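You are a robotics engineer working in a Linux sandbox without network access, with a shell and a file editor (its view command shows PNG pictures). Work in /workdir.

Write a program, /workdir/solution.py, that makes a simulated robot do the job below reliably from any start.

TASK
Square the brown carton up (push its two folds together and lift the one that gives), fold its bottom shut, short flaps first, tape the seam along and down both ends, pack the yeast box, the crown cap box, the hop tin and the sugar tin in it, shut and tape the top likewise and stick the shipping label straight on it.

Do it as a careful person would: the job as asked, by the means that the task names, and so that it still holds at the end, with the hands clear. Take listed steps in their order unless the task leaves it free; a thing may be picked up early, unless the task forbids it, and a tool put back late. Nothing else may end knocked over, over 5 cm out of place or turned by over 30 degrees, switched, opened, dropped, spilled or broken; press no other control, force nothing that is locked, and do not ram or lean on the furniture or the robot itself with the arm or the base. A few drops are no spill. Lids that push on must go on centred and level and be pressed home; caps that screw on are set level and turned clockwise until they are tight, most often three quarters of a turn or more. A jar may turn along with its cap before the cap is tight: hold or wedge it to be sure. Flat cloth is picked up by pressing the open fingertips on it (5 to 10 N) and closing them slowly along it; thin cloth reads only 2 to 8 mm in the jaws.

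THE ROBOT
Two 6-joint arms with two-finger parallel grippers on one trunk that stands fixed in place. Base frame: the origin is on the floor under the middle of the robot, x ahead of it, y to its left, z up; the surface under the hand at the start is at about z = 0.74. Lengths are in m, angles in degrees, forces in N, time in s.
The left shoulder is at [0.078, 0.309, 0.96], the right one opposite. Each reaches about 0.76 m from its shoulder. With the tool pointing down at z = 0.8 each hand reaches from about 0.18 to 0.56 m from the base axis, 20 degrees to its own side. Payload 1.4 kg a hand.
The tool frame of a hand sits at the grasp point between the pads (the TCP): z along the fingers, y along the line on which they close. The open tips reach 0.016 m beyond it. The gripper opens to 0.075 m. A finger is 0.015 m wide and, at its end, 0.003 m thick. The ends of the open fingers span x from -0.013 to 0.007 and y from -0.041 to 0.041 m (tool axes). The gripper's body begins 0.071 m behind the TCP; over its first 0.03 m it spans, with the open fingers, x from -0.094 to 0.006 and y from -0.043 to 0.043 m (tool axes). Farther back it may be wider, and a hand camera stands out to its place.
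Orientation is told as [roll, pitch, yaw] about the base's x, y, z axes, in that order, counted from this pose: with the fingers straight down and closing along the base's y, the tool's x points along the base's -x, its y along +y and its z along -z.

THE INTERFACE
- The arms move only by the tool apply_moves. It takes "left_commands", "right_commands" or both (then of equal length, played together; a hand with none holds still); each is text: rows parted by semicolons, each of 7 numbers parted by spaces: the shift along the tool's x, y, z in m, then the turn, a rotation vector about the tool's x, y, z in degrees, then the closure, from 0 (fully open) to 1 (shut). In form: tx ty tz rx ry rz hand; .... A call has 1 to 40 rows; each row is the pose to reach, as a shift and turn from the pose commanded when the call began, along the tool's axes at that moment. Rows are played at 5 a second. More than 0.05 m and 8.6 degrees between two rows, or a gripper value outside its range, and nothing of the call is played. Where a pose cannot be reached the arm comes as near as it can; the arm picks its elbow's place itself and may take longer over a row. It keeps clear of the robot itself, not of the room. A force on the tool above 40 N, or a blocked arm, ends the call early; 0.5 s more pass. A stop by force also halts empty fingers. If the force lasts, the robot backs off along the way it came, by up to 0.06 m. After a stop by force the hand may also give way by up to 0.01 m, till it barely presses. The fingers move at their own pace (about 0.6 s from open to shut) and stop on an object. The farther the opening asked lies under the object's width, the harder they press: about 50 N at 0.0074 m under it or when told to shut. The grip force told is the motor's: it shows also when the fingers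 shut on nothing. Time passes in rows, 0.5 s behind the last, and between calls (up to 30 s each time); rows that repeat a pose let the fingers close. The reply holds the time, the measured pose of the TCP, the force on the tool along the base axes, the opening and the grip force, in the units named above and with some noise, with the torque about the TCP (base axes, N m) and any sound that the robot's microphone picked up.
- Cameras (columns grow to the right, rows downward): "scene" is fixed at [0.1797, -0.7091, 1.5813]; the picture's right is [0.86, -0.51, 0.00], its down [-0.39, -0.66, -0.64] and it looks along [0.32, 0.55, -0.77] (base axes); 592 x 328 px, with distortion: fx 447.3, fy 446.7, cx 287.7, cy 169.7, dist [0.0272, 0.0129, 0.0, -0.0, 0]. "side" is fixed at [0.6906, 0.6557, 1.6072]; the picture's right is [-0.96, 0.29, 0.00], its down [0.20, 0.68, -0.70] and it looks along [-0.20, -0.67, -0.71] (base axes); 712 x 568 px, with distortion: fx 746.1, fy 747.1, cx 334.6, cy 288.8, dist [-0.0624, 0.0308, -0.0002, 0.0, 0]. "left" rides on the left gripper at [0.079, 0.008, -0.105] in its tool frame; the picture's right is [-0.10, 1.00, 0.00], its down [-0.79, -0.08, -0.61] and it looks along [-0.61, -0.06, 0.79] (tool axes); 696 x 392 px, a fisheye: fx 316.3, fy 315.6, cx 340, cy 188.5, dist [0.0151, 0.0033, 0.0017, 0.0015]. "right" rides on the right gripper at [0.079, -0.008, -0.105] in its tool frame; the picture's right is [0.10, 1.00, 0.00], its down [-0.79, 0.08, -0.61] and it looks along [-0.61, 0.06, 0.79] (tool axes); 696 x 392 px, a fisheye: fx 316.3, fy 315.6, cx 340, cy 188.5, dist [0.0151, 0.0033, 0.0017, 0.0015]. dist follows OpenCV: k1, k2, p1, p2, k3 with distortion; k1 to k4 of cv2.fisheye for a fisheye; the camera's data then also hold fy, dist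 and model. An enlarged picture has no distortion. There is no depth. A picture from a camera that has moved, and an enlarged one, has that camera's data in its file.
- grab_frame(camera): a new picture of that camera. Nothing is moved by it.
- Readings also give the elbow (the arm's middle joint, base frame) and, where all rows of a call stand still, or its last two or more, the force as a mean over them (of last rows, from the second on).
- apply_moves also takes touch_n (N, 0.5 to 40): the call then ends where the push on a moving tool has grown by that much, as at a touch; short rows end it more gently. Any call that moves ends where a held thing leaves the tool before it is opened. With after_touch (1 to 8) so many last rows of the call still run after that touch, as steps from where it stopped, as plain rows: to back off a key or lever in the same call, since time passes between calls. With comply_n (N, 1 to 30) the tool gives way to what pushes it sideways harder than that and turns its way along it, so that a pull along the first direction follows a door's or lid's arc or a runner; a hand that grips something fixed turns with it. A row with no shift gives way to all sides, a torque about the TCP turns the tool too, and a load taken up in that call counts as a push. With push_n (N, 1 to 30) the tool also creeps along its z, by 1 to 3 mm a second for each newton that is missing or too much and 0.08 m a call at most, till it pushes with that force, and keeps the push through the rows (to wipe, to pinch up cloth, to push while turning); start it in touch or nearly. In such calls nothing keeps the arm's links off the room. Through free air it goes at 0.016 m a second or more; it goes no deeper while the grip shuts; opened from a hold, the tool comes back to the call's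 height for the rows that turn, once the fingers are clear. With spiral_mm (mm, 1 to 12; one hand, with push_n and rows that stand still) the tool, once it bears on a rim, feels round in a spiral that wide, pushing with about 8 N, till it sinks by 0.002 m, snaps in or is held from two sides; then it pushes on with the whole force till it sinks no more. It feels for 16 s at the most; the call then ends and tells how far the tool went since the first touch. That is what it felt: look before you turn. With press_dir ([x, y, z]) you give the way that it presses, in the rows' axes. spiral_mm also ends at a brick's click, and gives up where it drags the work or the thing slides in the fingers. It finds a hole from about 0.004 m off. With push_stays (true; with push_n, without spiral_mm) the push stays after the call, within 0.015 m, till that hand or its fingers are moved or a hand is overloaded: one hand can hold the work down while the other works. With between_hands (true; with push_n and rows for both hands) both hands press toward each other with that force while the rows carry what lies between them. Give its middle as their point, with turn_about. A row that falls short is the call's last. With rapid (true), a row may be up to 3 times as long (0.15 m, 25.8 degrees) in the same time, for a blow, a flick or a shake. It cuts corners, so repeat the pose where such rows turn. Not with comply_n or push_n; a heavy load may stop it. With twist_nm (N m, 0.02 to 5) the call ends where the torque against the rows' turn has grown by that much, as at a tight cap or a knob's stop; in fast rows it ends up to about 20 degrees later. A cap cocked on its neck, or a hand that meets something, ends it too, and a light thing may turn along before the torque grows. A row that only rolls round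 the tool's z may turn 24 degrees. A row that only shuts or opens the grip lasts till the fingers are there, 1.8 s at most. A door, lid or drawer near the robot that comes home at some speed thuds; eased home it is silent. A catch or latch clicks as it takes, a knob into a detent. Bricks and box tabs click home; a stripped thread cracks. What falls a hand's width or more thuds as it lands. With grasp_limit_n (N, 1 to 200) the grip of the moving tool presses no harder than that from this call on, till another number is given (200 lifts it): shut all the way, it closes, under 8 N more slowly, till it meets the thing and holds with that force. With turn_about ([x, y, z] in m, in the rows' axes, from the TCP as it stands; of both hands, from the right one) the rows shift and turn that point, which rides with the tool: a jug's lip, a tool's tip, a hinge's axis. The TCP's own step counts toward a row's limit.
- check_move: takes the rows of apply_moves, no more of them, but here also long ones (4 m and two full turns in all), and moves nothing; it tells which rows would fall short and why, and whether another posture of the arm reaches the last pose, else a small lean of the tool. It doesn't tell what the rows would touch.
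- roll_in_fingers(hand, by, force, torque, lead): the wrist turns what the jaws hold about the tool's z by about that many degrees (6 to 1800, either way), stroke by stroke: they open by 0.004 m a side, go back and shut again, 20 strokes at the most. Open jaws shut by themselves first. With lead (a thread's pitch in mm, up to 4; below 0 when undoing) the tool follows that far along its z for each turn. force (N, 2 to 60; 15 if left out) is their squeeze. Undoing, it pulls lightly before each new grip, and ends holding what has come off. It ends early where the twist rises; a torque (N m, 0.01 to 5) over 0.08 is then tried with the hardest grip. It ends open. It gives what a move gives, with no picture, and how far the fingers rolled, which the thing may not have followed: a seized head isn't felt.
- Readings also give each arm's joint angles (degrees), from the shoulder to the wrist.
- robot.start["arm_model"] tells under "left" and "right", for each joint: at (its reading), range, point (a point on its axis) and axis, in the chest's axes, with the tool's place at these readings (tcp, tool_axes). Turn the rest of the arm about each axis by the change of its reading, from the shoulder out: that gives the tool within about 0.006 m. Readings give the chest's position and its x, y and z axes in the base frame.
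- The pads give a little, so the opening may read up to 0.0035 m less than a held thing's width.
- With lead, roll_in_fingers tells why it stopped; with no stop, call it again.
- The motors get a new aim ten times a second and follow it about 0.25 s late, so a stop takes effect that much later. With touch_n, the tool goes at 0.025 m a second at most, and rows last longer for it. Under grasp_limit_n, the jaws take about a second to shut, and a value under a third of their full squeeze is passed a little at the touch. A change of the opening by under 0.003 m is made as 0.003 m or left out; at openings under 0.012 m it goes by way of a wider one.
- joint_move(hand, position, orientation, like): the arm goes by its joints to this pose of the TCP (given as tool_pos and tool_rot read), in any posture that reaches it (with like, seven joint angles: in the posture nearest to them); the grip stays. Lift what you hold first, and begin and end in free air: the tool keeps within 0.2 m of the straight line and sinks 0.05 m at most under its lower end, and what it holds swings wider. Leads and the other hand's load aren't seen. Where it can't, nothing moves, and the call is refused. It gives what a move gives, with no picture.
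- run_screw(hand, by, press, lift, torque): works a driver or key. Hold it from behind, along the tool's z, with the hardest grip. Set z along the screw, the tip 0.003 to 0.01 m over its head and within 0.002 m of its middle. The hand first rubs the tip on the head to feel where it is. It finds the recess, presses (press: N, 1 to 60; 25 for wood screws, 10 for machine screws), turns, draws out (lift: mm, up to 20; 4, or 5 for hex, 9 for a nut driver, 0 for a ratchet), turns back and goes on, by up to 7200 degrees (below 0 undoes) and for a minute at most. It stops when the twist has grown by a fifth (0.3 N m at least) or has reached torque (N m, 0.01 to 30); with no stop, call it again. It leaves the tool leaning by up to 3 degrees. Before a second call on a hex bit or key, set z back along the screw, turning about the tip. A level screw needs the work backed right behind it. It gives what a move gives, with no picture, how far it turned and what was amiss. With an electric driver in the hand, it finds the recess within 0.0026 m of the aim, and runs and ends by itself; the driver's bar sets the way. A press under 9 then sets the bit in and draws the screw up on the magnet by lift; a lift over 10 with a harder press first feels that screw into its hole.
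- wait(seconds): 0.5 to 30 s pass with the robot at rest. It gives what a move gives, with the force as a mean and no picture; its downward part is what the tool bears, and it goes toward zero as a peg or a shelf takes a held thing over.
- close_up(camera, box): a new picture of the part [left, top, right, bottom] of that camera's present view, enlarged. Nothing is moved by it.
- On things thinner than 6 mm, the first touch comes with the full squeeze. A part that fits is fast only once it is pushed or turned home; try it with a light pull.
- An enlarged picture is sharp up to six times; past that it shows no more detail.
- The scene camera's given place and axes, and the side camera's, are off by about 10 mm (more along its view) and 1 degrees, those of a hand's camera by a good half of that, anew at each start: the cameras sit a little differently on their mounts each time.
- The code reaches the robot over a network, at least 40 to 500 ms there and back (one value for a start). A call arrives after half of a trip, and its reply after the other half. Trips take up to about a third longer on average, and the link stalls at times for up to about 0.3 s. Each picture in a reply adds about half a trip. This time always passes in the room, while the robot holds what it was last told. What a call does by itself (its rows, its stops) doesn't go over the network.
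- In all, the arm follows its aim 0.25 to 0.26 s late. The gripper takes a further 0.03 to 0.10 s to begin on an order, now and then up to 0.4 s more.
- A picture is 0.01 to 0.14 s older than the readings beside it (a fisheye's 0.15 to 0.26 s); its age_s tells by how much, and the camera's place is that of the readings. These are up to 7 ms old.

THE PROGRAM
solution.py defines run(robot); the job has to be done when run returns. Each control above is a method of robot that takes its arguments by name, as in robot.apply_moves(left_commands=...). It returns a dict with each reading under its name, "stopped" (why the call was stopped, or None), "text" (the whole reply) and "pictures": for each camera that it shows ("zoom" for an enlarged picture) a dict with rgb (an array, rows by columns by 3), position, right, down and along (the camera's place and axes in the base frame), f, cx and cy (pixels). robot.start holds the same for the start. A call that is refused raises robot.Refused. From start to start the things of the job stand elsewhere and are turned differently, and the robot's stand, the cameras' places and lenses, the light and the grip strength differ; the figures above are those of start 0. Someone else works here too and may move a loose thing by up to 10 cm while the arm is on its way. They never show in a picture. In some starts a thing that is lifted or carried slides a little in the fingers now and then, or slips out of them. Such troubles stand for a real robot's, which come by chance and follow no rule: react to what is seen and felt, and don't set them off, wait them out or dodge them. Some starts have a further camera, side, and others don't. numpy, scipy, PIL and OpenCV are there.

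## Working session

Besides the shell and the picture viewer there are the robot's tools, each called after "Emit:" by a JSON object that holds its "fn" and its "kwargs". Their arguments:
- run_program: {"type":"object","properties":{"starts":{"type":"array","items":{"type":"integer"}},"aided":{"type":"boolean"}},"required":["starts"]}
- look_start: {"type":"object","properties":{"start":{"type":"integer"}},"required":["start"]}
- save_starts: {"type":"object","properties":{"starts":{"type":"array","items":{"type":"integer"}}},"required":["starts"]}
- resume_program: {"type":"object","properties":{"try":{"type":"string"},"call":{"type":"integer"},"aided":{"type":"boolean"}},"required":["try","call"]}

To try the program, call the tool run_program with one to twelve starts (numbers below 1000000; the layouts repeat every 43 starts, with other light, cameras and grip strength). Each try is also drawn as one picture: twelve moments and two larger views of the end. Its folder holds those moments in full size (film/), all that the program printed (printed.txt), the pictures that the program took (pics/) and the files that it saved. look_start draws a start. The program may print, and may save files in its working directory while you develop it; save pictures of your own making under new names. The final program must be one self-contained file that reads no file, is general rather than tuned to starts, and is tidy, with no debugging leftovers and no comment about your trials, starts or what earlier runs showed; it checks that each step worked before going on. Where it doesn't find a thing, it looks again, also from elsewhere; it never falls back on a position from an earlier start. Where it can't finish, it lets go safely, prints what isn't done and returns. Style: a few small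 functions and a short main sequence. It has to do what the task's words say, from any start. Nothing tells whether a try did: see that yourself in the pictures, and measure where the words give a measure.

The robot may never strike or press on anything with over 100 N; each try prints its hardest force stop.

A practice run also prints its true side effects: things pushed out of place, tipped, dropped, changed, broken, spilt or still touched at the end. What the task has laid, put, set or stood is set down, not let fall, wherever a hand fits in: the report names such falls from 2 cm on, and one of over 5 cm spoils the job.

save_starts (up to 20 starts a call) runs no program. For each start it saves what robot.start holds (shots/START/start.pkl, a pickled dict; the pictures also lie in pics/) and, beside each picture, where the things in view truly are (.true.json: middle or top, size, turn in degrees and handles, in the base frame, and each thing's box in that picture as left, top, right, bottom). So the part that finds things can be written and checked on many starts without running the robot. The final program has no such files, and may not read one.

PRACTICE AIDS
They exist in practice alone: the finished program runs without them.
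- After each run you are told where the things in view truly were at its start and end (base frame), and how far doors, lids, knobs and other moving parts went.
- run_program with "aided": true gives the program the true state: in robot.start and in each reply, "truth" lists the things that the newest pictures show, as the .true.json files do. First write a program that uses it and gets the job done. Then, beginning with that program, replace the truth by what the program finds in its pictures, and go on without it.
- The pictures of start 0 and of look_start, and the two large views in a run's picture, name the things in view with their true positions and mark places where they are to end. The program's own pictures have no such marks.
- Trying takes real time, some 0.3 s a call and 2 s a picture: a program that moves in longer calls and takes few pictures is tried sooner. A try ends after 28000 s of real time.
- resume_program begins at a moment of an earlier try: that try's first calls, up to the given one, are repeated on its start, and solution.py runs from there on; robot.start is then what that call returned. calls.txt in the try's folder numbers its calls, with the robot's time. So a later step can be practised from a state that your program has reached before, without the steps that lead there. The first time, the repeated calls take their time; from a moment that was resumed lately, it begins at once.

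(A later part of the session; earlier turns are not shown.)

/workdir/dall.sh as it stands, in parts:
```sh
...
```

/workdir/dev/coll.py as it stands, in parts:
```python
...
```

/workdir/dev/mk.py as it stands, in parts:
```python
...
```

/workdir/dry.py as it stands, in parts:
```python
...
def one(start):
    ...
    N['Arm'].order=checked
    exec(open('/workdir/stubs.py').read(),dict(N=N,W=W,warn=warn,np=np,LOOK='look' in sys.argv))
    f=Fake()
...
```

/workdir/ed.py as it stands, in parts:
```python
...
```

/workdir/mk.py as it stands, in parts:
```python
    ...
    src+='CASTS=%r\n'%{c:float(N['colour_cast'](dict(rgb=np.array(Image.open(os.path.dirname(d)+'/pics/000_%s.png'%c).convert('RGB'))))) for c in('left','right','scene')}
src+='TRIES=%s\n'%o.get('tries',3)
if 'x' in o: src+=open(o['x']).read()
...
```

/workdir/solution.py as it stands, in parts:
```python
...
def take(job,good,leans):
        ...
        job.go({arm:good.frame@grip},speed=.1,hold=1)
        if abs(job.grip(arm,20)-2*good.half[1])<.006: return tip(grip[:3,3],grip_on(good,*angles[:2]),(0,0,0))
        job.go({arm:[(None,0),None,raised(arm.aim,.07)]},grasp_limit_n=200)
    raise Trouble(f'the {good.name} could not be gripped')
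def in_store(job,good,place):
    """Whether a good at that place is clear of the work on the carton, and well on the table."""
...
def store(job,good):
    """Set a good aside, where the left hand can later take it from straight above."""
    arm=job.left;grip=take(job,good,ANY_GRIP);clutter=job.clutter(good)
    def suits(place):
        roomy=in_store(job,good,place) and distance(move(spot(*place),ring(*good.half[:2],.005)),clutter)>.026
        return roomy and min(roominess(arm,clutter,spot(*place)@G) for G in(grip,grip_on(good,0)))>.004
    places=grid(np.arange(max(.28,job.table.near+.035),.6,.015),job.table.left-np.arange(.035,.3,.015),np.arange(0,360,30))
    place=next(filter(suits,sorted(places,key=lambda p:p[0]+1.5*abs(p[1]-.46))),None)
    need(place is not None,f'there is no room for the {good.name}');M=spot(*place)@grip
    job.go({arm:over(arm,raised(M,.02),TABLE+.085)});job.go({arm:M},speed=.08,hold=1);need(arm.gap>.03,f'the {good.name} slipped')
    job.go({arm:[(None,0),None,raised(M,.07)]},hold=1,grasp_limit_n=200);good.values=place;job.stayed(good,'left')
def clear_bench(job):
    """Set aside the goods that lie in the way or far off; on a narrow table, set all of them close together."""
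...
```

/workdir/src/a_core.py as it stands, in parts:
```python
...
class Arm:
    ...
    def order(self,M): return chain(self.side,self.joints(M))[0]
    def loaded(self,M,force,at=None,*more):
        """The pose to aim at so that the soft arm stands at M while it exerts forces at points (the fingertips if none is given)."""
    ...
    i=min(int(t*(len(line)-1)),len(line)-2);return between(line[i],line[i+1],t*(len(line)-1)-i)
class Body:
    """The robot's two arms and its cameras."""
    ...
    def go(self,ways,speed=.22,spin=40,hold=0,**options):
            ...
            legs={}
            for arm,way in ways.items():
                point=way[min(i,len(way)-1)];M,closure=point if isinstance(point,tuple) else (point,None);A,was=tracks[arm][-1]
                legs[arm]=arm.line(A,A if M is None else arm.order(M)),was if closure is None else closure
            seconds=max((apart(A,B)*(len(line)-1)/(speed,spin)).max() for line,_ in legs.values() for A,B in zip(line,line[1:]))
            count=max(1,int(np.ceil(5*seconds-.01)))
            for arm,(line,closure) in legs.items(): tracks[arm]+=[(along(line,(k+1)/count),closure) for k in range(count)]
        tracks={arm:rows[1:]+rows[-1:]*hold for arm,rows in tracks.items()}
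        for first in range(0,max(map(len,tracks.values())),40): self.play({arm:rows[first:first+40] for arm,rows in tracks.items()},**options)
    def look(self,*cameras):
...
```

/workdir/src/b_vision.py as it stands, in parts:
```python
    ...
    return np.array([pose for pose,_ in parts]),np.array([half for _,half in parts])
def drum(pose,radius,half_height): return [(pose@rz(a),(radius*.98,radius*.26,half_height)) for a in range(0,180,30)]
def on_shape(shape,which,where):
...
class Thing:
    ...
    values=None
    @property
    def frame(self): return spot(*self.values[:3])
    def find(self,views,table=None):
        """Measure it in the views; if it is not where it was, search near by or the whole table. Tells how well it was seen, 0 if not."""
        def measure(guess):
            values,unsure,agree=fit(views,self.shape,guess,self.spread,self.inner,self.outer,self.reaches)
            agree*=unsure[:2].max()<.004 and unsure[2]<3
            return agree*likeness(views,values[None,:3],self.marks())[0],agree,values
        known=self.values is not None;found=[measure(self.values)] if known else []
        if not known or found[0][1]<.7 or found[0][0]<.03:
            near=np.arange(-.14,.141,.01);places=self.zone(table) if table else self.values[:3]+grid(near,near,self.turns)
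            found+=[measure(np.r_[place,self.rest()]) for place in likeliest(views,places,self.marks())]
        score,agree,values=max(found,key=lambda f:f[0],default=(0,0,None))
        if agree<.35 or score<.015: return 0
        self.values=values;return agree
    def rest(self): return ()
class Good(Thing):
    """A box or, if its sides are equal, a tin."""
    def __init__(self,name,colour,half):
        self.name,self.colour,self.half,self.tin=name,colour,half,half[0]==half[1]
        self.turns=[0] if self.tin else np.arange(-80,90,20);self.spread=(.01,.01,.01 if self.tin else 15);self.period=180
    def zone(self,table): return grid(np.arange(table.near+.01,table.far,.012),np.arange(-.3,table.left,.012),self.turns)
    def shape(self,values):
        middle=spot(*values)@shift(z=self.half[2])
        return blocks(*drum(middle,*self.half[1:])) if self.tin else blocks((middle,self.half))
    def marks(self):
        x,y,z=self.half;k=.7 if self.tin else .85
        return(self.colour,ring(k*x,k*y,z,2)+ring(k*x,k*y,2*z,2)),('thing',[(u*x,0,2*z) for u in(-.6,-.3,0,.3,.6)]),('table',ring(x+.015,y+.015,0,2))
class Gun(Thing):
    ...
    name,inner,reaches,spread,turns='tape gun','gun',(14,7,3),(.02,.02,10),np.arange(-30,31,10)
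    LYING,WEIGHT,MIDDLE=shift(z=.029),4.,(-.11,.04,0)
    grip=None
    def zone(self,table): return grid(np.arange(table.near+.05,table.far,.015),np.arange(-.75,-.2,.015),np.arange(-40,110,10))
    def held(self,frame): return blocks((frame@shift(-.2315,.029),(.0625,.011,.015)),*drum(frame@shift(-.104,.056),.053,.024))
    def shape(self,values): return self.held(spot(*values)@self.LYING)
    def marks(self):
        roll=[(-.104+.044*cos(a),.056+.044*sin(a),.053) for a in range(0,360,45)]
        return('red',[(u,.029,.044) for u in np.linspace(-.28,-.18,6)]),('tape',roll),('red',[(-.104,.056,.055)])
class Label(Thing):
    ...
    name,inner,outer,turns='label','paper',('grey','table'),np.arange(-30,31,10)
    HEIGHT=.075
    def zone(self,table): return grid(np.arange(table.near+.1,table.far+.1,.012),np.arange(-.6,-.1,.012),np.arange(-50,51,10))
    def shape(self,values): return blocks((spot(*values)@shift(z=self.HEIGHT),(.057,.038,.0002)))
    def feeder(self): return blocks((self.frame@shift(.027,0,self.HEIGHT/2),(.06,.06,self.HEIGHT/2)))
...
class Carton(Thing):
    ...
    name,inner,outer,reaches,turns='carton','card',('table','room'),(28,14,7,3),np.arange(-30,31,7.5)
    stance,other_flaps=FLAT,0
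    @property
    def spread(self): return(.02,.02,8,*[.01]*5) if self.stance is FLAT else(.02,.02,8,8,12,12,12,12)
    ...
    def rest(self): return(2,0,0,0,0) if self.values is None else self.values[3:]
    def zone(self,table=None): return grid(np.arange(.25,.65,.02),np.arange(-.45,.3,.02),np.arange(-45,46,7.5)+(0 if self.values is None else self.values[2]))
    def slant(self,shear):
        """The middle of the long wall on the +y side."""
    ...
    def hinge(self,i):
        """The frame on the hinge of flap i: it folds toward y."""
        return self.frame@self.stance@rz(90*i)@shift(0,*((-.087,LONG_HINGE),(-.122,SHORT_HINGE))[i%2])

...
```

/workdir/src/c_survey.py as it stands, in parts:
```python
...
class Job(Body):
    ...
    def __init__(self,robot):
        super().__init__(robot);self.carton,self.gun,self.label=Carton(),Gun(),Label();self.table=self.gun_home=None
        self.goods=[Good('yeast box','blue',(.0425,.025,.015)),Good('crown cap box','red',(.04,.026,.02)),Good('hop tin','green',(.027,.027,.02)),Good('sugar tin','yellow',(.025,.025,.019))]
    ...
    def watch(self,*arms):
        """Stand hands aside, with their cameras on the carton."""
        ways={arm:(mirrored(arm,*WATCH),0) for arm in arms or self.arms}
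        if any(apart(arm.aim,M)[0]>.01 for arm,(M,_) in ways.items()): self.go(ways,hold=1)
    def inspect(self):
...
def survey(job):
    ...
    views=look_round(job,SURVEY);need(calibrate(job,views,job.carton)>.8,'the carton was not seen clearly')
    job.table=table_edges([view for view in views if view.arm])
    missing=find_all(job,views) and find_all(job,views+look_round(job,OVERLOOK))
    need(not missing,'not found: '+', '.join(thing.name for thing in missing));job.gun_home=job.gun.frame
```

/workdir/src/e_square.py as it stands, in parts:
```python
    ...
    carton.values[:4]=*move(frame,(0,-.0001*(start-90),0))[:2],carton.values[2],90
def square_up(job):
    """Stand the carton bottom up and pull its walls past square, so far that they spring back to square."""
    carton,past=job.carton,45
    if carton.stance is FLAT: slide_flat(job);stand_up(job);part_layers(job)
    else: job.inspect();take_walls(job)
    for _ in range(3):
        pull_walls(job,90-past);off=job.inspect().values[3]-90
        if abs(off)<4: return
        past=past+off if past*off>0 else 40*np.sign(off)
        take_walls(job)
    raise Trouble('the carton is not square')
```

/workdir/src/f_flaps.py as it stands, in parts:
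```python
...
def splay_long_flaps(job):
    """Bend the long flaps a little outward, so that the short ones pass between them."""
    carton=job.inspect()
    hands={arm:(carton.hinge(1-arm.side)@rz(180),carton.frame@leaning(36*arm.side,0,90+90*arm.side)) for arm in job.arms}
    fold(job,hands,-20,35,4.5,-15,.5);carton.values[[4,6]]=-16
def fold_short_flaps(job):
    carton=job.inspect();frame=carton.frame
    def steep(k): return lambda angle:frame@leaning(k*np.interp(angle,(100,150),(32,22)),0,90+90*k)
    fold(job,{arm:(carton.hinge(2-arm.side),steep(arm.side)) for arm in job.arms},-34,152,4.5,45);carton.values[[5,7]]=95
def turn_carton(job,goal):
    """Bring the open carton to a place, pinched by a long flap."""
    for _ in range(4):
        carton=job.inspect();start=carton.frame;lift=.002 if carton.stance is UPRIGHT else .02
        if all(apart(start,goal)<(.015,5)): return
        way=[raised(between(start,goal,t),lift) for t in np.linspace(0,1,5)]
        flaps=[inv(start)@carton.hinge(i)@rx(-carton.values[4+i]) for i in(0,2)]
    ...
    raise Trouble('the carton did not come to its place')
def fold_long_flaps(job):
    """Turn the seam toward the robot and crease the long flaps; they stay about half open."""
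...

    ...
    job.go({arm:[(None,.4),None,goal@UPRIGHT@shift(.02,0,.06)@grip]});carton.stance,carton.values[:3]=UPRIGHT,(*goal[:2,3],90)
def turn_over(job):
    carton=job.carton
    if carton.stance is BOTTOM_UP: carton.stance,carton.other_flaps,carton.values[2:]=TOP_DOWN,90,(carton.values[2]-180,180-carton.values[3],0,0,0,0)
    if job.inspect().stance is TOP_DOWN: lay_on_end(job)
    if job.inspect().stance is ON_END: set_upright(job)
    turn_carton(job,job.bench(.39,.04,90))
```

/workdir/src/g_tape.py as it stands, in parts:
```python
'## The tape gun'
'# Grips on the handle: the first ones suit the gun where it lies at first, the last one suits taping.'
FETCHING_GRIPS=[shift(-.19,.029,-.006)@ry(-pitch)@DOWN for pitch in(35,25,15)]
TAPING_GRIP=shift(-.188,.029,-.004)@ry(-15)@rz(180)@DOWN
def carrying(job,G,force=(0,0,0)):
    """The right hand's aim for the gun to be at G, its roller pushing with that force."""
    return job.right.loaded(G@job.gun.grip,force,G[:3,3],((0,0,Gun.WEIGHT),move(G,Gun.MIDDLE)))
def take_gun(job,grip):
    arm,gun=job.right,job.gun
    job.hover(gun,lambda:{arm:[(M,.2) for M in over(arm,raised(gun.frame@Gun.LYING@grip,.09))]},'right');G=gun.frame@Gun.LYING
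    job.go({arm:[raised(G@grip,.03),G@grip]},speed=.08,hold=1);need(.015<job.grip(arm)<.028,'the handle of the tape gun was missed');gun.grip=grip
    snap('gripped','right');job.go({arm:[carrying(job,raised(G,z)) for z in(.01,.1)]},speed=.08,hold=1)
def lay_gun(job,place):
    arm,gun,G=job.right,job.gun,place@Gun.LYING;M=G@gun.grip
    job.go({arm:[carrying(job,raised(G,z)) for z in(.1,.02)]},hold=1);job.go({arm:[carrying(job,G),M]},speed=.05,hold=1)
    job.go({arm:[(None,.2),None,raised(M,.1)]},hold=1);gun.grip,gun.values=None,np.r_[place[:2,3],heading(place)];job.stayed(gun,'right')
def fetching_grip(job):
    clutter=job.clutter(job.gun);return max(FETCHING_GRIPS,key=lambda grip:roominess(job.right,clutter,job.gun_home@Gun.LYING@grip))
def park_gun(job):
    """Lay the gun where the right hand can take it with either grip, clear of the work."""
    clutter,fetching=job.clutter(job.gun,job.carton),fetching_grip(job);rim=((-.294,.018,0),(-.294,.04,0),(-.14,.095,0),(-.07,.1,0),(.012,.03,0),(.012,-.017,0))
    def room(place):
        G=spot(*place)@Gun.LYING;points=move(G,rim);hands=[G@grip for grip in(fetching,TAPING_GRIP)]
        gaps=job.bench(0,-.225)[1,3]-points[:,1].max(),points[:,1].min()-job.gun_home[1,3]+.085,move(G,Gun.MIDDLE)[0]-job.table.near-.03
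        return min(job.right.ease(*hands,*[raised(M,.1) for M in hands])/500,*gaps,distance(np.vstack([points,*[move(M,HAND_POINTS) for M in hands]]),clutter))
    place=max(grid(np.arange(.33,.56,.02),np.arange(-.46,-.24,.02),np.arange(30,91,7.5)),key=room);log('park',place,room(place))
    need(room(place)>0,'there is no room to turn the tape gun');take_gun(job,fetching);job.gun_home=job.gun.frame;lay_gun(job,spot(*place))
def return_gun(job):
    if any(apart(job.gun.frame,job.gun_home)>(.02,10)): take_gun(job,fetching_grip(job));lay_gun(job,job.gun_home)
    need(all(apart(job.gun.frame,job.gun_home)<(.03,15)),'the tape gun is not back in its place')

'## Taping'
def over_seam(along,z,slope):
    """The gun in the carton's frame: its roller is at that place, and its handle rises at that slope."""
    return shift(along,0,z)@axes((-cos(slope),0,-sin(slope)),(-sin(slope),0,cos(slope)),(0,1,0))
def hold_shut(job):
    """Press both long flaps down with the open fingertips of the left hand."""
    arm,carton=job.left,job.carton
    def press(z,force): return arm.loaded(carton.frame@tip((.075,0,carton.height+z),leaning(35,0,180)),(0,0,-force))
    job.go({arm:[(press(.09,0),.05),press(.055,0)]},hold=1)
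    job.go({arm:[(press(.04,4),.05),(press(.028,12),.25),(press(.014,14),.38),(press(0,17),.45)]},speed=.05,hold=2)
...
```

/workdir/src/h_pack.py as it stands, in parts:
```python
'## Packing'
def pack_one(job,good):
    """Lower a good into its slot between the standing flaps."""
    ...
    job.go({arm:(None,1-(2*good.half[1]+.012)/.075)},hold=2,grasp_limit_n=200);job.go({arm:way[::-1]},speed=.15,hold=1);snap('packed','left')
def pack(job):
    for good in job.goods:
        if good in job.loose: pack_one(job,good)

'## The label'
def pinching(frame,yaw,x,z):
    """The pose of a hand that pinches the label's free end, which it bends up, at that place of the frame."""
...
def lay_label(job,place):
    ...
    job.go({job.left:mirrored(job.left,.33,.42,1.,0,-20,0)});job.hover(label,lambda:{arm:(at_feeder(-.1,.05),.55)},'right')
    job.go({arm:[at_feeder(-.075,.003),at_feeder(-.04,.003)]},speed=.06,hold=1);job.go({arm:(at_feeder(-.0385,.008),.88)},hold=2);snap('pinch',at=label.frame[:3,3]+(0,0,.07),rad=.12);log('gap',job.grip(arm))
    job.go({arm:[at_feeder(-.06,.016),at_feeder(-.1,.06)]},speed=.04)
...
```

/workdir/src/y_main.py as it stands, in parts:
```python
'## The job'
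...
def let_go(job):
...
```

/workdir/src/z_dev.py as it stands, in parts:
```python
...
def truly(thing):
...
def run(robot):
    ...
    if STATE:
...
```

View /workdir/m.png

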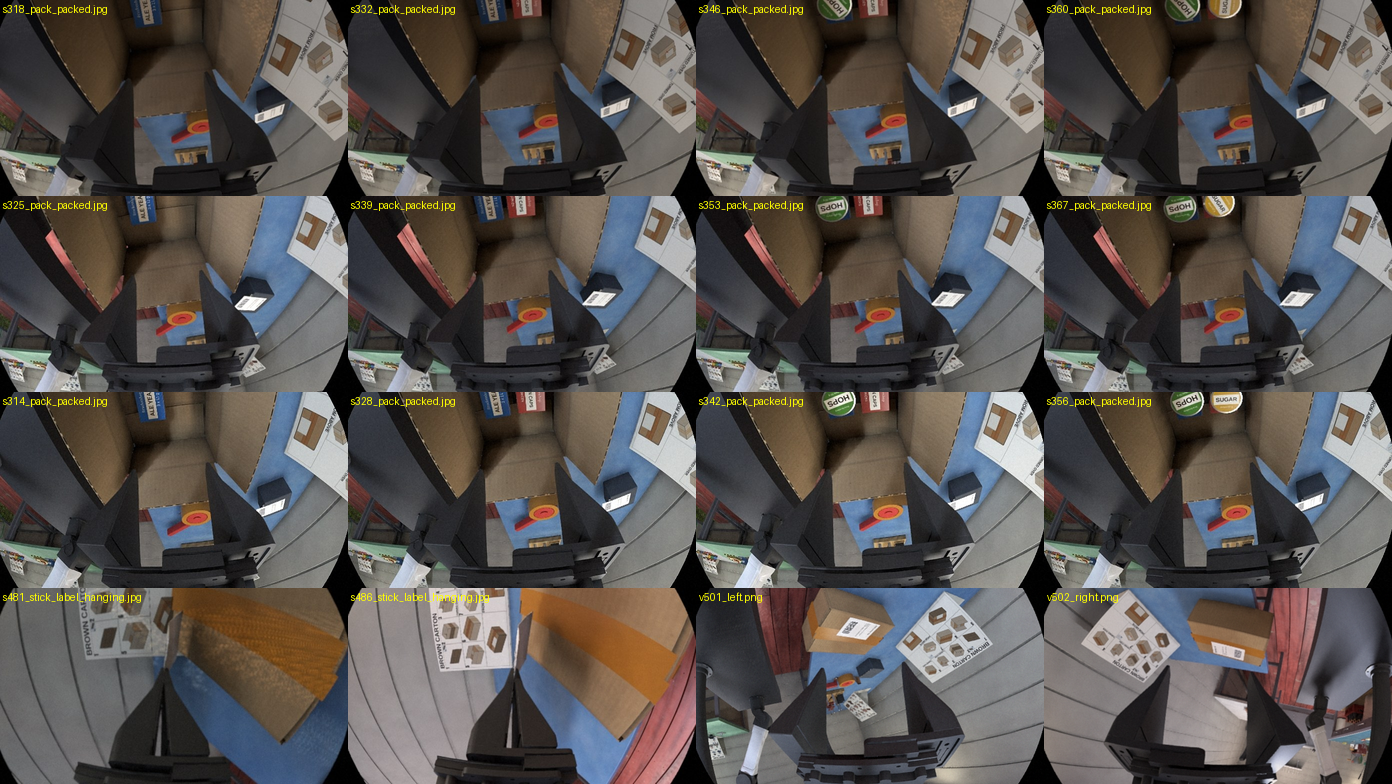

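```bash
cd /workdir; cp -r src /tmp/src_069; cat > /tmp/e.py <<'E'
import sys;sys.path.insert(0,'/workdir')
from ed import *
# rows stay within the joints' limits and within a row's length
sub('''    def loaded(self,M,force''','''    def within(self,M):
        """The pose M (as read), or the nearest one that the joints allow."""
        q=solve(self.side,M)
        return M if np.all((q>LIMITS[:,0]+DEG)&(q<LIMITS[:,1]-DEG)) else self.order(self.true(q))
    def loaded(self,M,force''')
sub('''class Body:''','''def paced(lines,speed,spin):
    """Rows along each arm's line, equally many for all, and none longer than a row may be."""
    seconds=max((apart(A,B)*(len(line)-1)/(speed,spin)).max() for line in lines.values() for A,B in zip(line,line[1:]))
    count=max(1,int(np.ceil(5*seconds-.01)))
    for _ in range(4):
        rows={arm:[arm.within(along(line,(k+1)/count)) for k in range(count)] for arm,line in lines.items()}
        excess=max((apart(A,B)/(.049,8.5)).max() for arm,way in rows.items() for A,B in zip([lines[arm][0],*way],way))
        if excess<=1: break
        count=int(count*excess)+1
    return rows
class Body:''')
sub('''            legs={}
            for arm,way in ways.items():
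                point=way[min(i,len(way)-1)];M,closure=point if isinstance(point,tuple) else (point,None);A,was=tracks[arm][-1]
                legs[arm]=arm.line(A,A if M is None else arm.order(M)),was if closure is None else closure
            seconds=max((apart(A,B)*(len(line)-1)/(speed,spin)).max() for line,_ in legs.values() for A,B in zip(line,line[1:]))
            count=max(1,int(np.ceil(5*seconds-.01)))
            for arm,(line,closure) in legs.items(): tracks[arm]+=[(along(line,(k+1)/count),closure) for k in range(count)]
''','''            lines,closures={},{}
            for arm,way in ways.items():
                point=way[min(i,len(way)-1)];M,closure=point if isinstance(point,tuple) else (point,None);A,was=tracks[arm][-1]
                lines[arm],closures[arm]=arm.line(A,A if M is None else arm.order(M)),was if closure is None else closure
            for arm,poses in paced(lines,speed,spin).items(): tracks[arm]+=[(M,closures[arm]) for M in poses]
''')
# vision
sub("def drum(pose,radius,half_height): return [(pose@rz(a),(radius*.98,radius*.26,half_height)) for a in range(0,180,30)]",
"def drum(pose,radius,half_height,step=30): return [(pose@rz(a),(radius*(1+cos(step/2))/2,radius*sin(step/2),half_height)) for a in range(0,180,step)]")
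sub('''    values=None
    @property
    def frame''','''    values=grip=None
    @property
    def frame''')
sub('''    LYING,WEIGHT,MIDDLE=shift(z=.029),4.,(-.11,.04,0)
    grip=None
''','''    LYING,ROLL,WEIGHT,MIDDLE=shift(z=.029),shift(-.104,.056),4.,(-.11,.04,0)
    home=None
''')
sub('''    def held(self,frame): return blocks((frame@shift(-.2315,.029),(.0625,.011,.015)),*drum(frame@shift(-.104,.056),.053,.024))
    def shape(self,values): return self.held(spot(*values)@self.LYING)
''','''    def shape(self,values):
        frame=spot(*values)@self.LYING;return blocks((frame@shift(-.2315,.029),(.0625,.011,.015)),*drum(frame@self.ROLL,.053,.024))
''')
sub("return('red',[(u,.029,.044) for u in np.linspace(-.28,-.18,6)]),('tape',roll),('red',[(-.104,.056,.055)])","return('red',[(u,.029,.044) for u in np.linspace(-.28,-.18,6)]+[(-.104,.056,.055)]*3),('tape',roll)")
sub('''    """A box or, if its sides are equal, a tin."""
''','''    """A box or, if its sides are equal, a tin."""
    lost=False
''')
sub('''    def zone(self,table=None): return grid(np.arange(.25,.65,.02),np.arange(-.45,.3,.02),np.arange(-45,46,7.5)+(0 if self.values is None else self.values[2]))
''','''    @property
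    def top(self): return self.frame@shift(z=self.height)
    def zone(self,table=None):
        headings=np.arange(-45,46,7.5) if self.stance is FLAT else np.arange(-90,90,12)+self.values[2]
        return grid(np.arange(.25,.65,.02),np.arange(-.45,.35,.02),headings)
    def find(self,views,table=None):
        """As for any thing; but while it is being stood up or turned over, it may have come to rest in another stance."""
        stance,values=self.stance,self.values;found=[(super().find(views,table),self.stance,self.values)]
        if found[0][0]<.55:
            for other,guess in self.other_stances(stance,values):
                self.stance,self.values=other,guess;found.append((super().find(views,True)-.1,other,self.values))
        agree,self.stance,self.values=max(found,key=lambda f:f[0]);return agree
    def other_stances(self,stance,values):
        if stance is BOTTOM_UP and values[3]>160: return [(FLAT,np.r_[values[:2],0,2,0,0,0,0])]
        return [(other,values) for other in(TOP_DOWN,ON_END,UPRIGHT) if other is not stance and self.turning]
''')
sub("    stance,other_flaps=FLAT,0\n","    stance,other_flaps,turning=FLAT,0,False\n")
# job
sub("self.table=self.gun_home=None","self.table=None")
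sub('''        ways={arm:(mirrored(arm,*WATCH),0) for arm in arms or self.arms}
        if any(apart(arm.aim,M)[0]>.01 for arm,(M,_) in ways.items()): self.go(ways,hold=1)''','''        ways={arm:[mirrored(arm,*WATCH),(None,0)] for arm in arms or self.arms}
        if any(apart(arm.aim,way[0])[0]>.01 or arm.closure for arm,way in ways.items()): self.go(ways,hold=1)''')
sub('''    job.table=table_edges([view for view in views if view.arm])
    missing=find_all(job,views) and find_all(job,views+look_round(job,OVERLOOK))
    need(not missing,'not found: '+', '.join(thing.name for thing in missing));job.gun_home=job.gun.frame''','''    job.table=table_edges([view for view in views if view.arm])
    missing=find_all(job,views) and find_all(job,views+look_round(job,OVERLOOK))
    need(not missing,'not found: '+', '.join(thing.name for thing in missing))''')
# goods
sub("""drawing it nearer first if need be; gives the hand's pose in its frame.\"\"\"""","""drawing it nearer first if need be.\"\"\"""")
sub("        if abs(job.grip(arm,20)-2*good.half[1])<.006: return tip(grip[:3,3],grip_on(good,*angles[:2]),(0,0,0))\n","        if abs(job.grip(arm,20)-2*good.half[1])<.006: good.grip=placed(grip[:3,3],grip_on(good,*angles[:2]));return\n")
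sub('''def in_store(job,good,place):''','''def set_down(job,good,place):
    """Carry the good in the left hand to a place (x, y, heading) on the table."""
    arm=job.left;M=spot(*place)@good.grip
    job.go({arm:over(arm,raised(M,.02),np.clip(arm.aim[2,3],TABLE+.085,1))});job.go({arm:M},speed=.08,hold=1);need(arm.gap>.03,f'the {good.name} slipped')
    good.grip,good.values=None,place;job.go({arm:[(None,0),None,raised(M,.07)]},hold=1,grasp_limit_n=200);job.stayed(good,'left')
def in_store(job,good,place):''')
sub("arm=job.left;grip=take(job,good,ANY_GRIP);clutter=job.clutter(good)","take(job,good,ANY_GRIP);clutter=job.clutter(good)")
sub("min(roominess(arm,clutter,spot(*place)@G) for G in(grip,grip_on(good,0)))","min(roominess(job.left,clutter,spot(*place)@G) for G in(good.grip,grip_on(good,0)))")
sub(''';M=spot(*place)@grip
    job.go({arm:over(arm,raised(M,.02),TABLE+.085)});job.go({arm:M},speed=.08,hold=1);need(arm.gap>.03,f'the {good.name} slipped')
    job.go({arm:[(None,0),None,raised(M,.07)]},hold=1,grasp_limit_n=200);good.values=place;job.stayed(good,'left')
''',''';set_down(job,good,place)
''')
# squaring
redef('square_up','''
def square_up(job):
    """Stand the carton bottom up and pull its walls past square, so far that they spring back to square."""
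    carton,past=job.carton,47
    if carton.stance is FLAT: slide_flat(job);stand_up(job);part_layers(job);pull_walls(job,90-past)
    for _ in range(4):
        off=job.inspect().values[3]-90
        if abs(off)<5: return
        past=np.clip(past+off if past*off>0 else 40*np.sign(off),-50,50)
        settle(job);take_walls(job);pull_walls(job,90-past)
    raise Trouble('the carton is not square')
''')
sub('''def turn_carton(job,goal):
    """Bring the open carton to a place, pinched by a long flap."""''','''def turn_carton(job,goal,slack=(.015,5)):
    """Bring the open carton to a place, pinched by a long flap."""''')
sub("        if all(apart(start,goal)<(.015,5)): return\n","        if all(apart(start,goal)<slack): return\n")
sub('''def fold_long_flaps(job):''','''def settle(job):
    """Measure the open carton; if it has been pushed well away from the middle of the bench, bring it back."""
    turn_carton(job,job.bench(.39,.04,90) if job.carton.stance is UPRIGHT else job.bench(.37,0,90),(.05,12));return job.carton
def fold_long_flaps(job):''')
sub('''    carton=job.inspect()
    hands={arm:(carton.hinge(1-arm.side)''','''    carton=settle(job)
    hands={arm:(carton.hinge(1-arm.side)''')
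sub("    carton=job.inspect();frame=carton.frame\n    def steep","    carton=settle(job);frame=carton.frame\n    def steep")
redef('turn_over','''
def turn_over(job):
    carton=job.carton;carton.turning=True
    if carton.stance is BOTTOM_UP: carton.stance,carton.other_flaps,carton.values[2:]=TOP_DOWN,90,(carton.values[2]-180,180-carton.values[3],0,0,0,0)
    if job.inspect().stance is TOP_DOWN: lay_on_end(job)
    if job.inspect().stance is ON_END: set_upright(job)
    need(job.inspect().stance is UPRIGHT,'the carton is not upright');carton.turning=False;turn_carton(job,job.bench(.39,.04,90))
''')
open('/workdir/src/g_tape.py','w').write('''\'## The tape gun'
'# Grips on the handle: the fetching ones suit the gun where it lies at first.'
FETCHING_GRIPS=[shift(-.19,.029,-.006)@ry(-pitch)@DOWN for pitch in(35,25,15)]
TAPING_GRIP=shift(-.188,.029,-.004)@ry(-15)@rz(180)@DOWN
def carrying(job,G,force=(0,0,0)):
    """The right hand's aim for the gun to be at G, its roller pushing with that force."""
    return job.right.loaded(G@job.gun.grip,force,G[:3,3],((0,0,Gun.WEIGHT),move(G,Gun.MIDDLE)))
def over_gun(place,grip):
    """Where the hand waits over that grip, with all of the gun in view."""
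    return place@Gun.LYING@shift(.05*(grip[0,0]>0),0,.1)@grip
def take_gun(job,grip):
    arm,gun=job.right,job.gun
    job.hover(gun,lambda:{arm:[(M,.2) for M in over(arm,over_gun(gun.frame,grip))]},'right');G=gun.frame@Gun.LYING
    job.go({arm:[raised(G@grip,.04),G@grip]},speed=.08,hold=1);need(.015<job.grip(arm)<.028,'the handle of the tape gun was missed');gun.grip=grip
    if gun.home is None: gun.home=gun.frame
    job.go({arm:[carrying(job,raised(G,z)) for z in(.01,.1)]},speed=.08,hold=1)
def lay_gun(job,place):
    arm,gun,G=job.right,job.gun,place@Gun.LYING;M,lookout=G@gun.grip,over_gun(place,gun.grip)
    job.go({arm:[carrying(job,raised(G,z)) for z in(.1,.02)]},hold=1);job.go({arm:[carrying(job,G),M]},speed=.05,hold=1)
    gun.grip,gun.values=None,np.r_[place[:2,3],heading(place)];job.go({arm:[(None,.2),None,raised(M,.06),lookout]},hold=1);job.stayed(gun,'right')
def gun_grip(job,*places):
    """The grip that is most comfortable at all these places of the gun."""
    clutter=job.clutter(job.gun)
    return max([*FETCHING_GRIPS,TAPING_GRIP],key=lambda grip:min(roominess(job.right,clutter,place@Gun.LYING@grip) for place in places))
def move_gun(job,place): take_gun(job,gun_grip(job,job.gun.frame,place));lay_gun(job,place)
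def park_gun(job):
    """Have the gun lie where the right hand can take it for taping, clear of the work."""
    gun=job.gun;home=gun.frame if gun.home is None else gun.home;clutter=job.clutter(gun,job.carton);grips=TAPING_GRIP,gun_grip(job,home)
    rim=(-.294,.018,0),(-.294,.04,0),(-.14,.095,0),(-.07,.1,0),(.012,.03,0),(.012,-.017,0)
    def room(place,grips=grips,slack=0):
        G=spot(*place)@Gun.LYING;points=move(G,rim);hands=[G@grip for grip in grips]
        gaps=job.bench(0,-.225)[1,3]-points[:,1].max(),points[:,1].min()-home[1,3]+.085,move(G,Gun.MIDDLE)[0]-job.table.near-.03
        return min(job.right.ease(*hands,*[raised(M,.1) for M in hands])/500,min(gaps)+slack,distance(np.vstack([points,*[move(M,HAND_POINTS) for M in hands]]),clutter))
    if room(gun.values,[TAPING_GRIP],.03)>0: return
    place=max(grid(np.arange(.33,.56,.02),np.arange(-.52,-.24,.02),np.arange(30,91,7.5)),key=room);log('park',place,room(place))
    need(room(place)>0,'there is no room to turn the tape gun');move_gun(job,spot(*place))
def return_gun(job):
    gun=job.gun
    for _ in range(3):
        if gun.home is None or all(apart(gun.frame,gun.home)<(.025,12)): return
        move_gun(job,gun.home)
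    raise Trouble('the tape gun is not back in its place')
def regard_gun(job):
    """See by the roll of tape how the gun sits in the fingers, as it may slide in them."""
    view,=job.look('right');roll=view.arm.true(view.q)@inv(job.gun.grip)@Gun.ROLL
    slide,_,agree=fit([view],lambda d:blocks(*drum(roll@shift(*d),.053,.024,10)),(0,0,0),(.01,.003,.01),'vivid',('dull',),(40,20,10,4));log('   slide',(slide*1000).round(1),'%.2f'%agree)
    if agree>.35 and np.linalg.norm(slide)>.003: job.gun.grip=shift(-slide[0],0,-slide[2])@job.gun.grip

'## Taping'
'# How far down the ends the roller goes.'
LOW=-.044
def over_seam(job,along,z,slope):
    """The gun with its roller at that place over the middle of the carton's top, and its handle rising at that slope."""
    return job.carton.top@shift(along,0,z)@axes((-cos(slope),0,-sin(slope)),(-sin(slope),0,cos(slope)),(0,1,0))
def rolling(job,along,z,slope,ahead=0,down=0): return carrying(job,over_seam(job,along,z,slope),job.carton.frame[:3,:3]@(ahead,0,-down))
def roll(job,*way,speed=.05,hold=1):
    """Lead the roller through points given as for `rolling`; tells how far along and how high it got."""
    regard_gun(job);job.go({job.right:[rolling(job,*point) for point in way]},speed=speed,hold=hold)
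    at=(inv(job.carton.top)@job.right.pose@inv(job.gun.grip))[:3,3];log('   roller',mm(at),job.heard);return at[[0,2]]
def hold_shut(job):
    """Press both long flaps down with the open fingertips of the left hand."""
    arm,carton=job.left,job.carton
    def press(z,force): return arm.loaded(carton.top@tip((.075,0,z),leaning(35,0,180)),(0,0,-force))
    job.go({arm:[(press(.09,0),.05),press(.055,0)]},hold=1)
    job.go({arm:[(press(.04,4),.05),(press(.028,12),.25),(press(.014,14),.38),(press(0,17),.45)]},speed=.05,hold=2)
    carton.values[[4,6]]=90;job.stayed(carton,'left','scene')
def steadying(job,along=0,down=0):
    """The left hand's aim for its shut fingertips to press on the top beside the seam."""
    return job.left.loaded(job.carton.top@tip((0,-.068,0),leaning(8,-18,180)),job.carton.frame[:3,:3]@(along,0,-down))
def tape_far_end(job):
    """Feel for the far end and roll up it; tells whether the tape was heard to come off the roll."""
    job.heard=[];wall,_=roll(job,(-.125,LOW,85))
    roll(job,(wall,LOW,85,4),(wall,LOW,85,8),hold=2);roll(job,(wall,0,85,8));stuck=job.heard.count('rip')>1
    roll(job,(wall,0,83),(wall-.005,.025,80),speed=.08);return stuck
def tape_top(job):
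    """Roll along the seam; once the tape holds the flaps, the left hand makes way. Tells whether the strip stayed whole."""
    left=job.left;job.heard=[];_,top=roll(job,(-.1,.025,80),(-.1,0,80),speed=.08)
    roll(job,(-.1,top,80,1,4),(-.09,top,80,1,8),(-.06,top,80,1,8),hold=2);snap('top');beside=steadying(job)
    job.go({left:[left.pose,shift(-.01,.01,.02)@left.pose]},speed=.08);job.go({left:(shift(*job.carton.frame[:3,:3]@(.06,-.02,.03))@beside,1)})
    job.go({left:[raised(beside,.02),beside,steadying(job,0,14)]},speed=.1,hold=1)
    for point in(.03,top,55,1,8),(.11,top,40,1,8): roll(job,point,speed=.06)
    roll(job,(.115,top,38),(.15,top+.003,35),(.15,-.012,35),speed=.08);return job.heard.count('rip')>2 and 'snap' not in job.heard
def tape_near_end(job):
    """Roll down the near end and tip the gun till its blade cuts the tape; tells whether the tape was heard to come off the roll."""
    job.heard=[];wall,_=roll(job,(.125,-.012,35))
    job.go({job.right:rolling(job,wall,-.015,35,-5),job.left:steadying(job,3,18)},speed=.06,hold=1)
    roll(job,(wall,-.02,35,-9),(wall,LOW,35,-9),speed=.04,hold=2);snap('near')
    for slope in 44,52,60:
        if 'snap' not in job.heard: roll(job,(wall,LOW,slope,-8,1),speed=.04,hold=2)
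    job.go({job.right:[rolling(job,.145,LOW,55),rolling(job,.18,.04,55)],job.left:steadying(job,0,15)},speed=.1);return 'rip' in job.heard
def run_tape(job):
    """Lay one strip up the far end, along the seam and down the near end; tells for each part whether it stuck."""
    left,right=job.left,job.right;aside=shift(0,-.1,.02)@over_seam(job,-.17,.01,85)
    halfway=placed((.45,-.22,job.carton.top[2,3]+.075),between(job.gun.frame@Gun.LYING,aside,.5))
    job.go({right:[carrying(job,halfway),carrying(job,aside),rolling(job,-.165,0,85),rolling(job,-.16,LOW,85)]},hold=1)
    stuck=tape_far_end(job),tape_top(job),tape_near_end(job);log('stuck',stuck)
    job.go({right:[carrying(job,shift(*.16*job.carton.frame[:3,1])@over_seam(job,.1,.06,55)),carrying(job,halfway)]})
    job.go({left:[left.pose,shift(0,.02,.05)@left.pose]});return stuck
def tape_seen(job):
    """Whether the seam and the near end are more orange than the card beside them."""
    carton=job.carton
    job.go({job.left:(carton.top@tip((.15,-.02,.07),leaning(30,-10,180)),0)},hold=1);job.stayed(carton,'left','scene');view,=job.look('left')
    strip=np.array([(x,0,0) for x in np.linspace(-.11,.11,8)]+[(.124,0,-z) for z in(.012,.03)])
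    middle,sides=([view.see('warmth',move(carton.top,strip+(0,k*y,0))) for k in(1,-1)] for y in(.01,.045))
    log('tape',np.mean(middle,0)-np.mean(sides,0));return min(np.mean(middle,0)-np.mean(sides,0))>.04
def tape_seam(job):
    park_gun(job);job.inspect();hold_shut(job);take_gun(job,TAPING_GRIP);stuck=run_tape(job);lay_gun(job,job.gun.frame)
    need(tape_seen(job),'the tape does not lie all along the seam');need(stuck[0],'the tape did not stick to the far end')
''')
redef('pack_one','''
def in_carton(job,x,y,z,pitch=0):
    """The left hand in or over the open carton."""
    return job.carton.frame@shift(x,y,z)@ry(pitch)@rz(180)@DOWN
def lies_inside(job,good):
    """Look into the carton for a good's colour."""
    job.go({job.left:(in_carton(job,.07,0,.245,8),0)},hold=1);view,=job.look('left')
    shown=view.see(good.colour,move(job.carton.frame,grid(np.arange(-.11,.11,.004),np.arange(-.075,.075,.004),.04))).mean()
    log('inside',good.name,'%.3f'%shown);return shown>.01
def pack_one(job,good):
    """Lower a good into its slot between the standing flaps."""
    arm=job.left;settle(job);take(job,good,UPRIGHT_GRIP);y,floor=SLOTS[good.name];height=good.grip[2,3]
    def at(x,y,z,pitch=0): return in_carton(job,x,y,z+height,pitch)
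    way=[at(-.015,0,.215,10),at(-.008,0,.17,5),at(0,y/2,.1),at(0,y,floor+.045)]
    job.go({arm:[raised(arm.aim,.07),at(.24,.02,.215,15),way[0]]},hold=1);job.go({arm:way[1:]},speed=.12,hold=1)
    job.go({arm:at(0,y,floor+.001)},speed=.06,hold=2);need(arm.gap>.03,f'the {good.name} slipped');good.grip=None;job.loose.remove(good)
    job.go({arm:(None,1-(2*good.half[1]+.012)/.075)},hold=2,grasp_limit_n=200);job.go({arm:way[::-1]},speed=.15);log(lies_inside(job,good))
''')
redef('pack','''
def pack(job):
    for good in job.goods:
        if good in job.loose and good.lost and lies_inside(job,good): job.loose.remove(good)
        if good in job.loose: pack_one(job,good)
''')
sub("job.go({arm:(at_feeder(-.0385,.008),.88)},hold=2);snap('pinch',at=label.frame[:3,3]+(0,0,.07),rad=.12);log('gap',job.grip(arm))","job.go({arm:(at_feeder(-.0385,.008),.88)},hold=2);job.grip(arm)")
redef('stick_label','''
def label_turn(job,place):
    """By how much the label on the carton is turned from its place; None if it is not there."""
    def shape(values): return blocks((place@shift(*values[:2])@rz(values[2]),Label.HALF))
    values,_,agree=fit(job.look(),shape,(0,0,0),(.015,.015,8),'paper',('card','tape'));log('label at',values,agree)
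    return values[2] if agree>.35 else None
def stick_label(job):
    """Lay the label beside the tape, along the seam, and press it down."""
    arm,carton=job.left,job.inspect();place=carton.top@shift(y=-.042)@rz(180)
    def press(x,z,force=0): return arm.loaded(place@tip((x,0,z),leaning(-8,15,0)),(0,0,-force))
    if label_turn(job,place) is None: lay_label(job,place)
    job.go({arm:(press(.035,.06),1)})
    for x in(.035,0,-.04):
        job.go({arm:[press(x,.02),press(x,0),press(x,0,8)]},speed=.07,hold=2);job.go({arm:[press(x,0),press(x,.02)]},speed=.1)
    job.go({arm:press(-.04,.08)});job.watch();turned=label_turn(job,place)
    need(turned is not None,'the label is not on the carton');need(abs(turned)<8,'the label is askew')
''')
sub("    HEIGHT=.075\n","    HEIGHT,HALF=.075,(.057,.038,.0002)\n")
sub("shift(z=self.HEIGHT),(.057,.038,.0002)))","shift(z=self.HEIGHT),self.HALF))")
s=open('/workdir/src/y_main.py').read()
s=s[:s.index('def let_go')]+'''def rise(job,arm,z):
    """Lift a hand to that height at least, and put its aim right, which a stop leaves uncertain."""
    job.go({arm:raised(arm.aim,max(.02,z-arm.aim[2,3]))},speed=.12);job.jump(arm,arm.aim)
def put_back(job):
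    """Set the gun or a good that is still in a hand down where it was taken."""
    gun=job.gun
    if gun.grip is not None and job.right.gap>.012:
        rise(job,job.right,job.right.aim[2,3]+.09);job.go({job.right:shift(y=max(-.15,-.3-job.right.aim[1,3]))@job.right.aim});lay_gun(job,gun.frame)
    for good in job.goods:
        if good.grip is not None and job.left.gap>.03: rise(job,job.left,1.);set_down(job,good,good.values)
def let_go(job):
    """Set down whatever the hands hold, open them and stand them aside."""
    job.wait(.5);put_back(job)
    for good in job.goods: good.lost|=good.grip is not None
    for thing in job.loose: thing.grip=None
    job.go({arm:[arm.pose,(None,0),None] for arm in job.arms},speed=.1,hold=1,grasp_limit_n=200)
    job.go({arm:raised(arm.aim@shift(z=-.03),.02) for arm in job.arms},speed=.08)
    job.go({arm:raised(arm.aim,max(.02,1.07-arm.aim[2,3])) for arm in job.arms},speed=.12)
    for arm in job.arms: job.jump(arm,mirrored(arm,*WATCH))
def attempt(job,step,tries=5):
    """Do a step; after trouble, let go, look round and begin it again. Tells whether it got done."""
    for again in range(min(tries,TRIES)):
        try:
            if again: let_go(job)
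            if again and step is not survey: find_all(job,look_round(job,OVERLOOK))
            step(job);return True
        except Exception as trouble: log('TROUBLE',trouble if isinstance(trouble,Trouble) else traceback.format_exc());snap('trouble')
    return False
def give_up(job,todo):
    attempt(job,let_go,2);attempt(job,return_gun,2);attempt(job,let_go,1);print('Not done:',', '.join(todo))
'''
open('/workdir/src/y_main.py','w').write(s)
sub("job.__dict__.setdefault('casts',CASTS)\n","job.__dict__.setdefault('casts',CASTS)\n    if STATE and hasattr(job,'gun_home') and first>6: job.gun.home=job.gun_home\n    if STATE: pass\n")
s=open('/workdir/stubs.py').read()
s=s.replace("if not job.table or job.gun_home is None: return {}","if not job.table or N['Dev'].i<1: return {}").replace("def __init__(s,picture,pose","def __init__(s,picture,cast,pose")
s+="""    N['regard_gun']=lambda job:0
    N['tape_seen']=(lambda f:lambda job:f(job) or True)(N['tape_seen'])
    N['label_turn']=(lambda it:lambda job,place:next(it))(iter([None,0,0,0]))
"""
open('/workdir/stubs.py','w').write(s)
s=open('/workdir/mk.py').read().replace("o.get('tries',3)","o.get('tries',5)");open('/workdir/mk.py','w').write(s)
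E
python3 /tmp/e.py && python3 mk.py && python3 dry.py 12 v; grep -A12 TROUBLE /tmp/dry/log.txt | head -30
```

```text
start 12: 398 calls 733 s 
   1clear_ store hop t 49,46,0 #36
   2square right table 0 #55 1
   3splay_ left clamp -3 #91 0mm [0.51 0.01 0.98] [ 27  58  20  79  58 -56]
   6tape_s left carton -14 #143 15 (14, 7)
   7turn_o left clamp -4 #194 0mm [0.43 0.16 0.99] [-5 38 94 86 15 91]
   7turn_o right clamp -5 #194 0mm [ 0.43 -0.16  0.99] [ -2  38  77  86  10 -71]
   9pack left carton 0 #232 4 (14, 6)
   12tape_s left carton -16 #323 16 (14, 7)
   12tape_s gun-carton 5 #334 7
```

```bash
cd /workdir; cat > /tmp/e.py <<'E'
import sys;sys.path.insert(0,'/workdir')
from ed import *
s=open('/workdir/src/b_vision.py').read()
a=s.index("    def shape(self,values):\n        frame,shear=");b=s.index("    def marks(self):\n        poses,half=shape")
s=s[:a]+'''    def walls(self,values):
        """The frames in the middle of the four walls; y points inward."""
        frame,shear=spot(*values[:3])@self.stance,values[3];slant=self.slant(shear)
        return [frame@shift(*middle)@rz(facing)@shift(y=-.002) for middle,facing in((-slant,0),((.12,0,0),180-shear),(slant,180),((-.12,0,0),-shear))]
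    def shape(self,values):
        parts=[]
        for wall,flap,(length,height) in zip(self.walls(values),values[4:],((.12,LONG_HINGE),(.085,SHORT_HINGE))*2):
            parts.append((wall,(length,.002,height)))
            parts+=[(wall@shift(z=k*height)@rx(-k*fold)@shift(z=k*FLAP/2),(length-.004,.002,FLAP/2)) for k,fold in((1,flap),(-1,self.other_flaps))]
        return blocks(*parts)
'''+s[b:]
open('/workdir/src/b_vision.py','w').write(s)
sub("        return self.frame@self.stance@rz(90*i)@shift(0,*((-.087,LONG_HINGE),(-.122,SHORT_HINGE))[i%2])","        return self.walls(self.values)[i]@shift(z=SHORT_HINGE if i%2 else LONG_HINGE)")
sub("    def find(self,views,table=None):\n        \"\"\"Measure it in the views; if it is not where it was, search near by or the whole table.","    def find(self,views,table=None):\n        \"\"\"Measure it in the views; if it is not where it was, search near by or, if it is given, the whole table.")
sub("super().find(views,True)-.1","super().find(views,table)-.1")
E
python3 /tmp/e.py; cat > /tmp/t.py <<'E'
import sys;sys.path.insert(0,'/workdir')
from off import *
import io
Dev.file=sys.stdout
for s in(43,71,78):
    run='069_start%d'%s;job=load_job(run,'14');V=load_views(run,job,440,999,'stick_label');place=job.carton.top@shift(y=-.042)@rz(180)
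    for W in(V[:3],V[-3:]): job.look=lambda:W;label_turn(job,place)
for s,lo,hi,was in((63,416,416,(523,-326,45)),(85,435,435,(528,-410,44)),(85,412,412,(532,-407,44)),(63,400,400,(523,-326,45))):
    run='069_start%d'%s;job=load_job(run,'11');V=load_views(run,job,lo,hi);job.gun.values=np.array(was)/(1000,1000,1);Dev.truth={};job.gun.find(V);t=V[0].truth['red tape gun'];print(move(spot(*t['centre'][:2],t['yaw']),(.141,-.046,0)))
E
python3 /tmp/t.py
```

```text
[0 0s] label at [0. 0. 0.] 0.0
[0 0s] label at [ 0.011  0.006 -0.408] 0.9424460431654677
[0 0s] label at [0. 0. 0.] 0.0
[0 0s] label at [-0.    -0.002 -0.671] 0.9084967320261438
[0 0s] label at [0. 0. 0.] 0.0
[0 0s] label at [ 0.003 -0.001 -0.872] 0.9419354838709677
[0 0s]   find tape gun [0.02] 0.78 (545 -323) (46) moved (22 3)  
[ 0.552 -0.323  0.74 ]
[0 0s]   find tape gun [0.8] 0.80 (542 -412) (44) moved (14 -2)  
[ 0.542 -0.413  0.74 ]
[0 0s]   find tape gun [0.8] 0.80 (530 -409) (44) moved (-2 -2)  
[ 0.531 -0.407  0.74 ]
[0 0s]   find tape gun [0.71] 0.71 (523 -326) (45) moved (0 0)  
[ 0.529 -0.323  0.74 ]
```

```bash
cd /workdir; cat > /tmp/x.py <<'E'
def PATCH(job):
    global STEPS
    if int(job.left.reading[0,3]*1e4)%3: return
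    once=[1]
    def tape_seam(job,f=globals()['tape_seam']):
        f(job)
        if once: once.pop();raise Trouble('FORCED retape')
    STEPS=tuple((w,tape_seam if i==6 else f) for i,(w,f) in enumerate(STEPS))
E
python3 mk.py; ./dall.sh 'tape|retu|pack|CRASH|ROW|FAR|room|way|stick' | cut -c1-150; python3 mk.py x=/tmp/x.py
```

```text
6tape_s gun-carton n=34 0:10 1:10 2:10 3:10 4:10 7:10
6tape_s left carton n=43 0:-17 1:-17 2:-17 3:-17 4:-17 7:-17
6tape_s right beam n=3 3:7 8:7 30:7
6tape_s right clamp n=15 13:-6 25:-6 4:-4 8:-4 10:-4 16:-4
9pack left beam n=3 18:3 39:9 33:10
9pack left carton n=43 0:0 1:0 2:0 3:0 4:0 5:0
9pack left clamp n=3 28:-10 27:-4 35:-4
12tape_s gun-card n=5 3:6 8:6 13:6 25:6 30:6
12tape_s gun-carton n=43 0:3 1:3 2:3 3:3 4:3 7:3
12tape_s left carton n=43 5:-16 6:-16 9:-16 12:-16 14:-16 20:-16
12tape_s right clamp n=2 13:-6 25:-6
13return right beam n=3 3:7 8:7 30:7
14stick_ right clamp n=4 20:-9 7:-6 17:-4 40:-4
```

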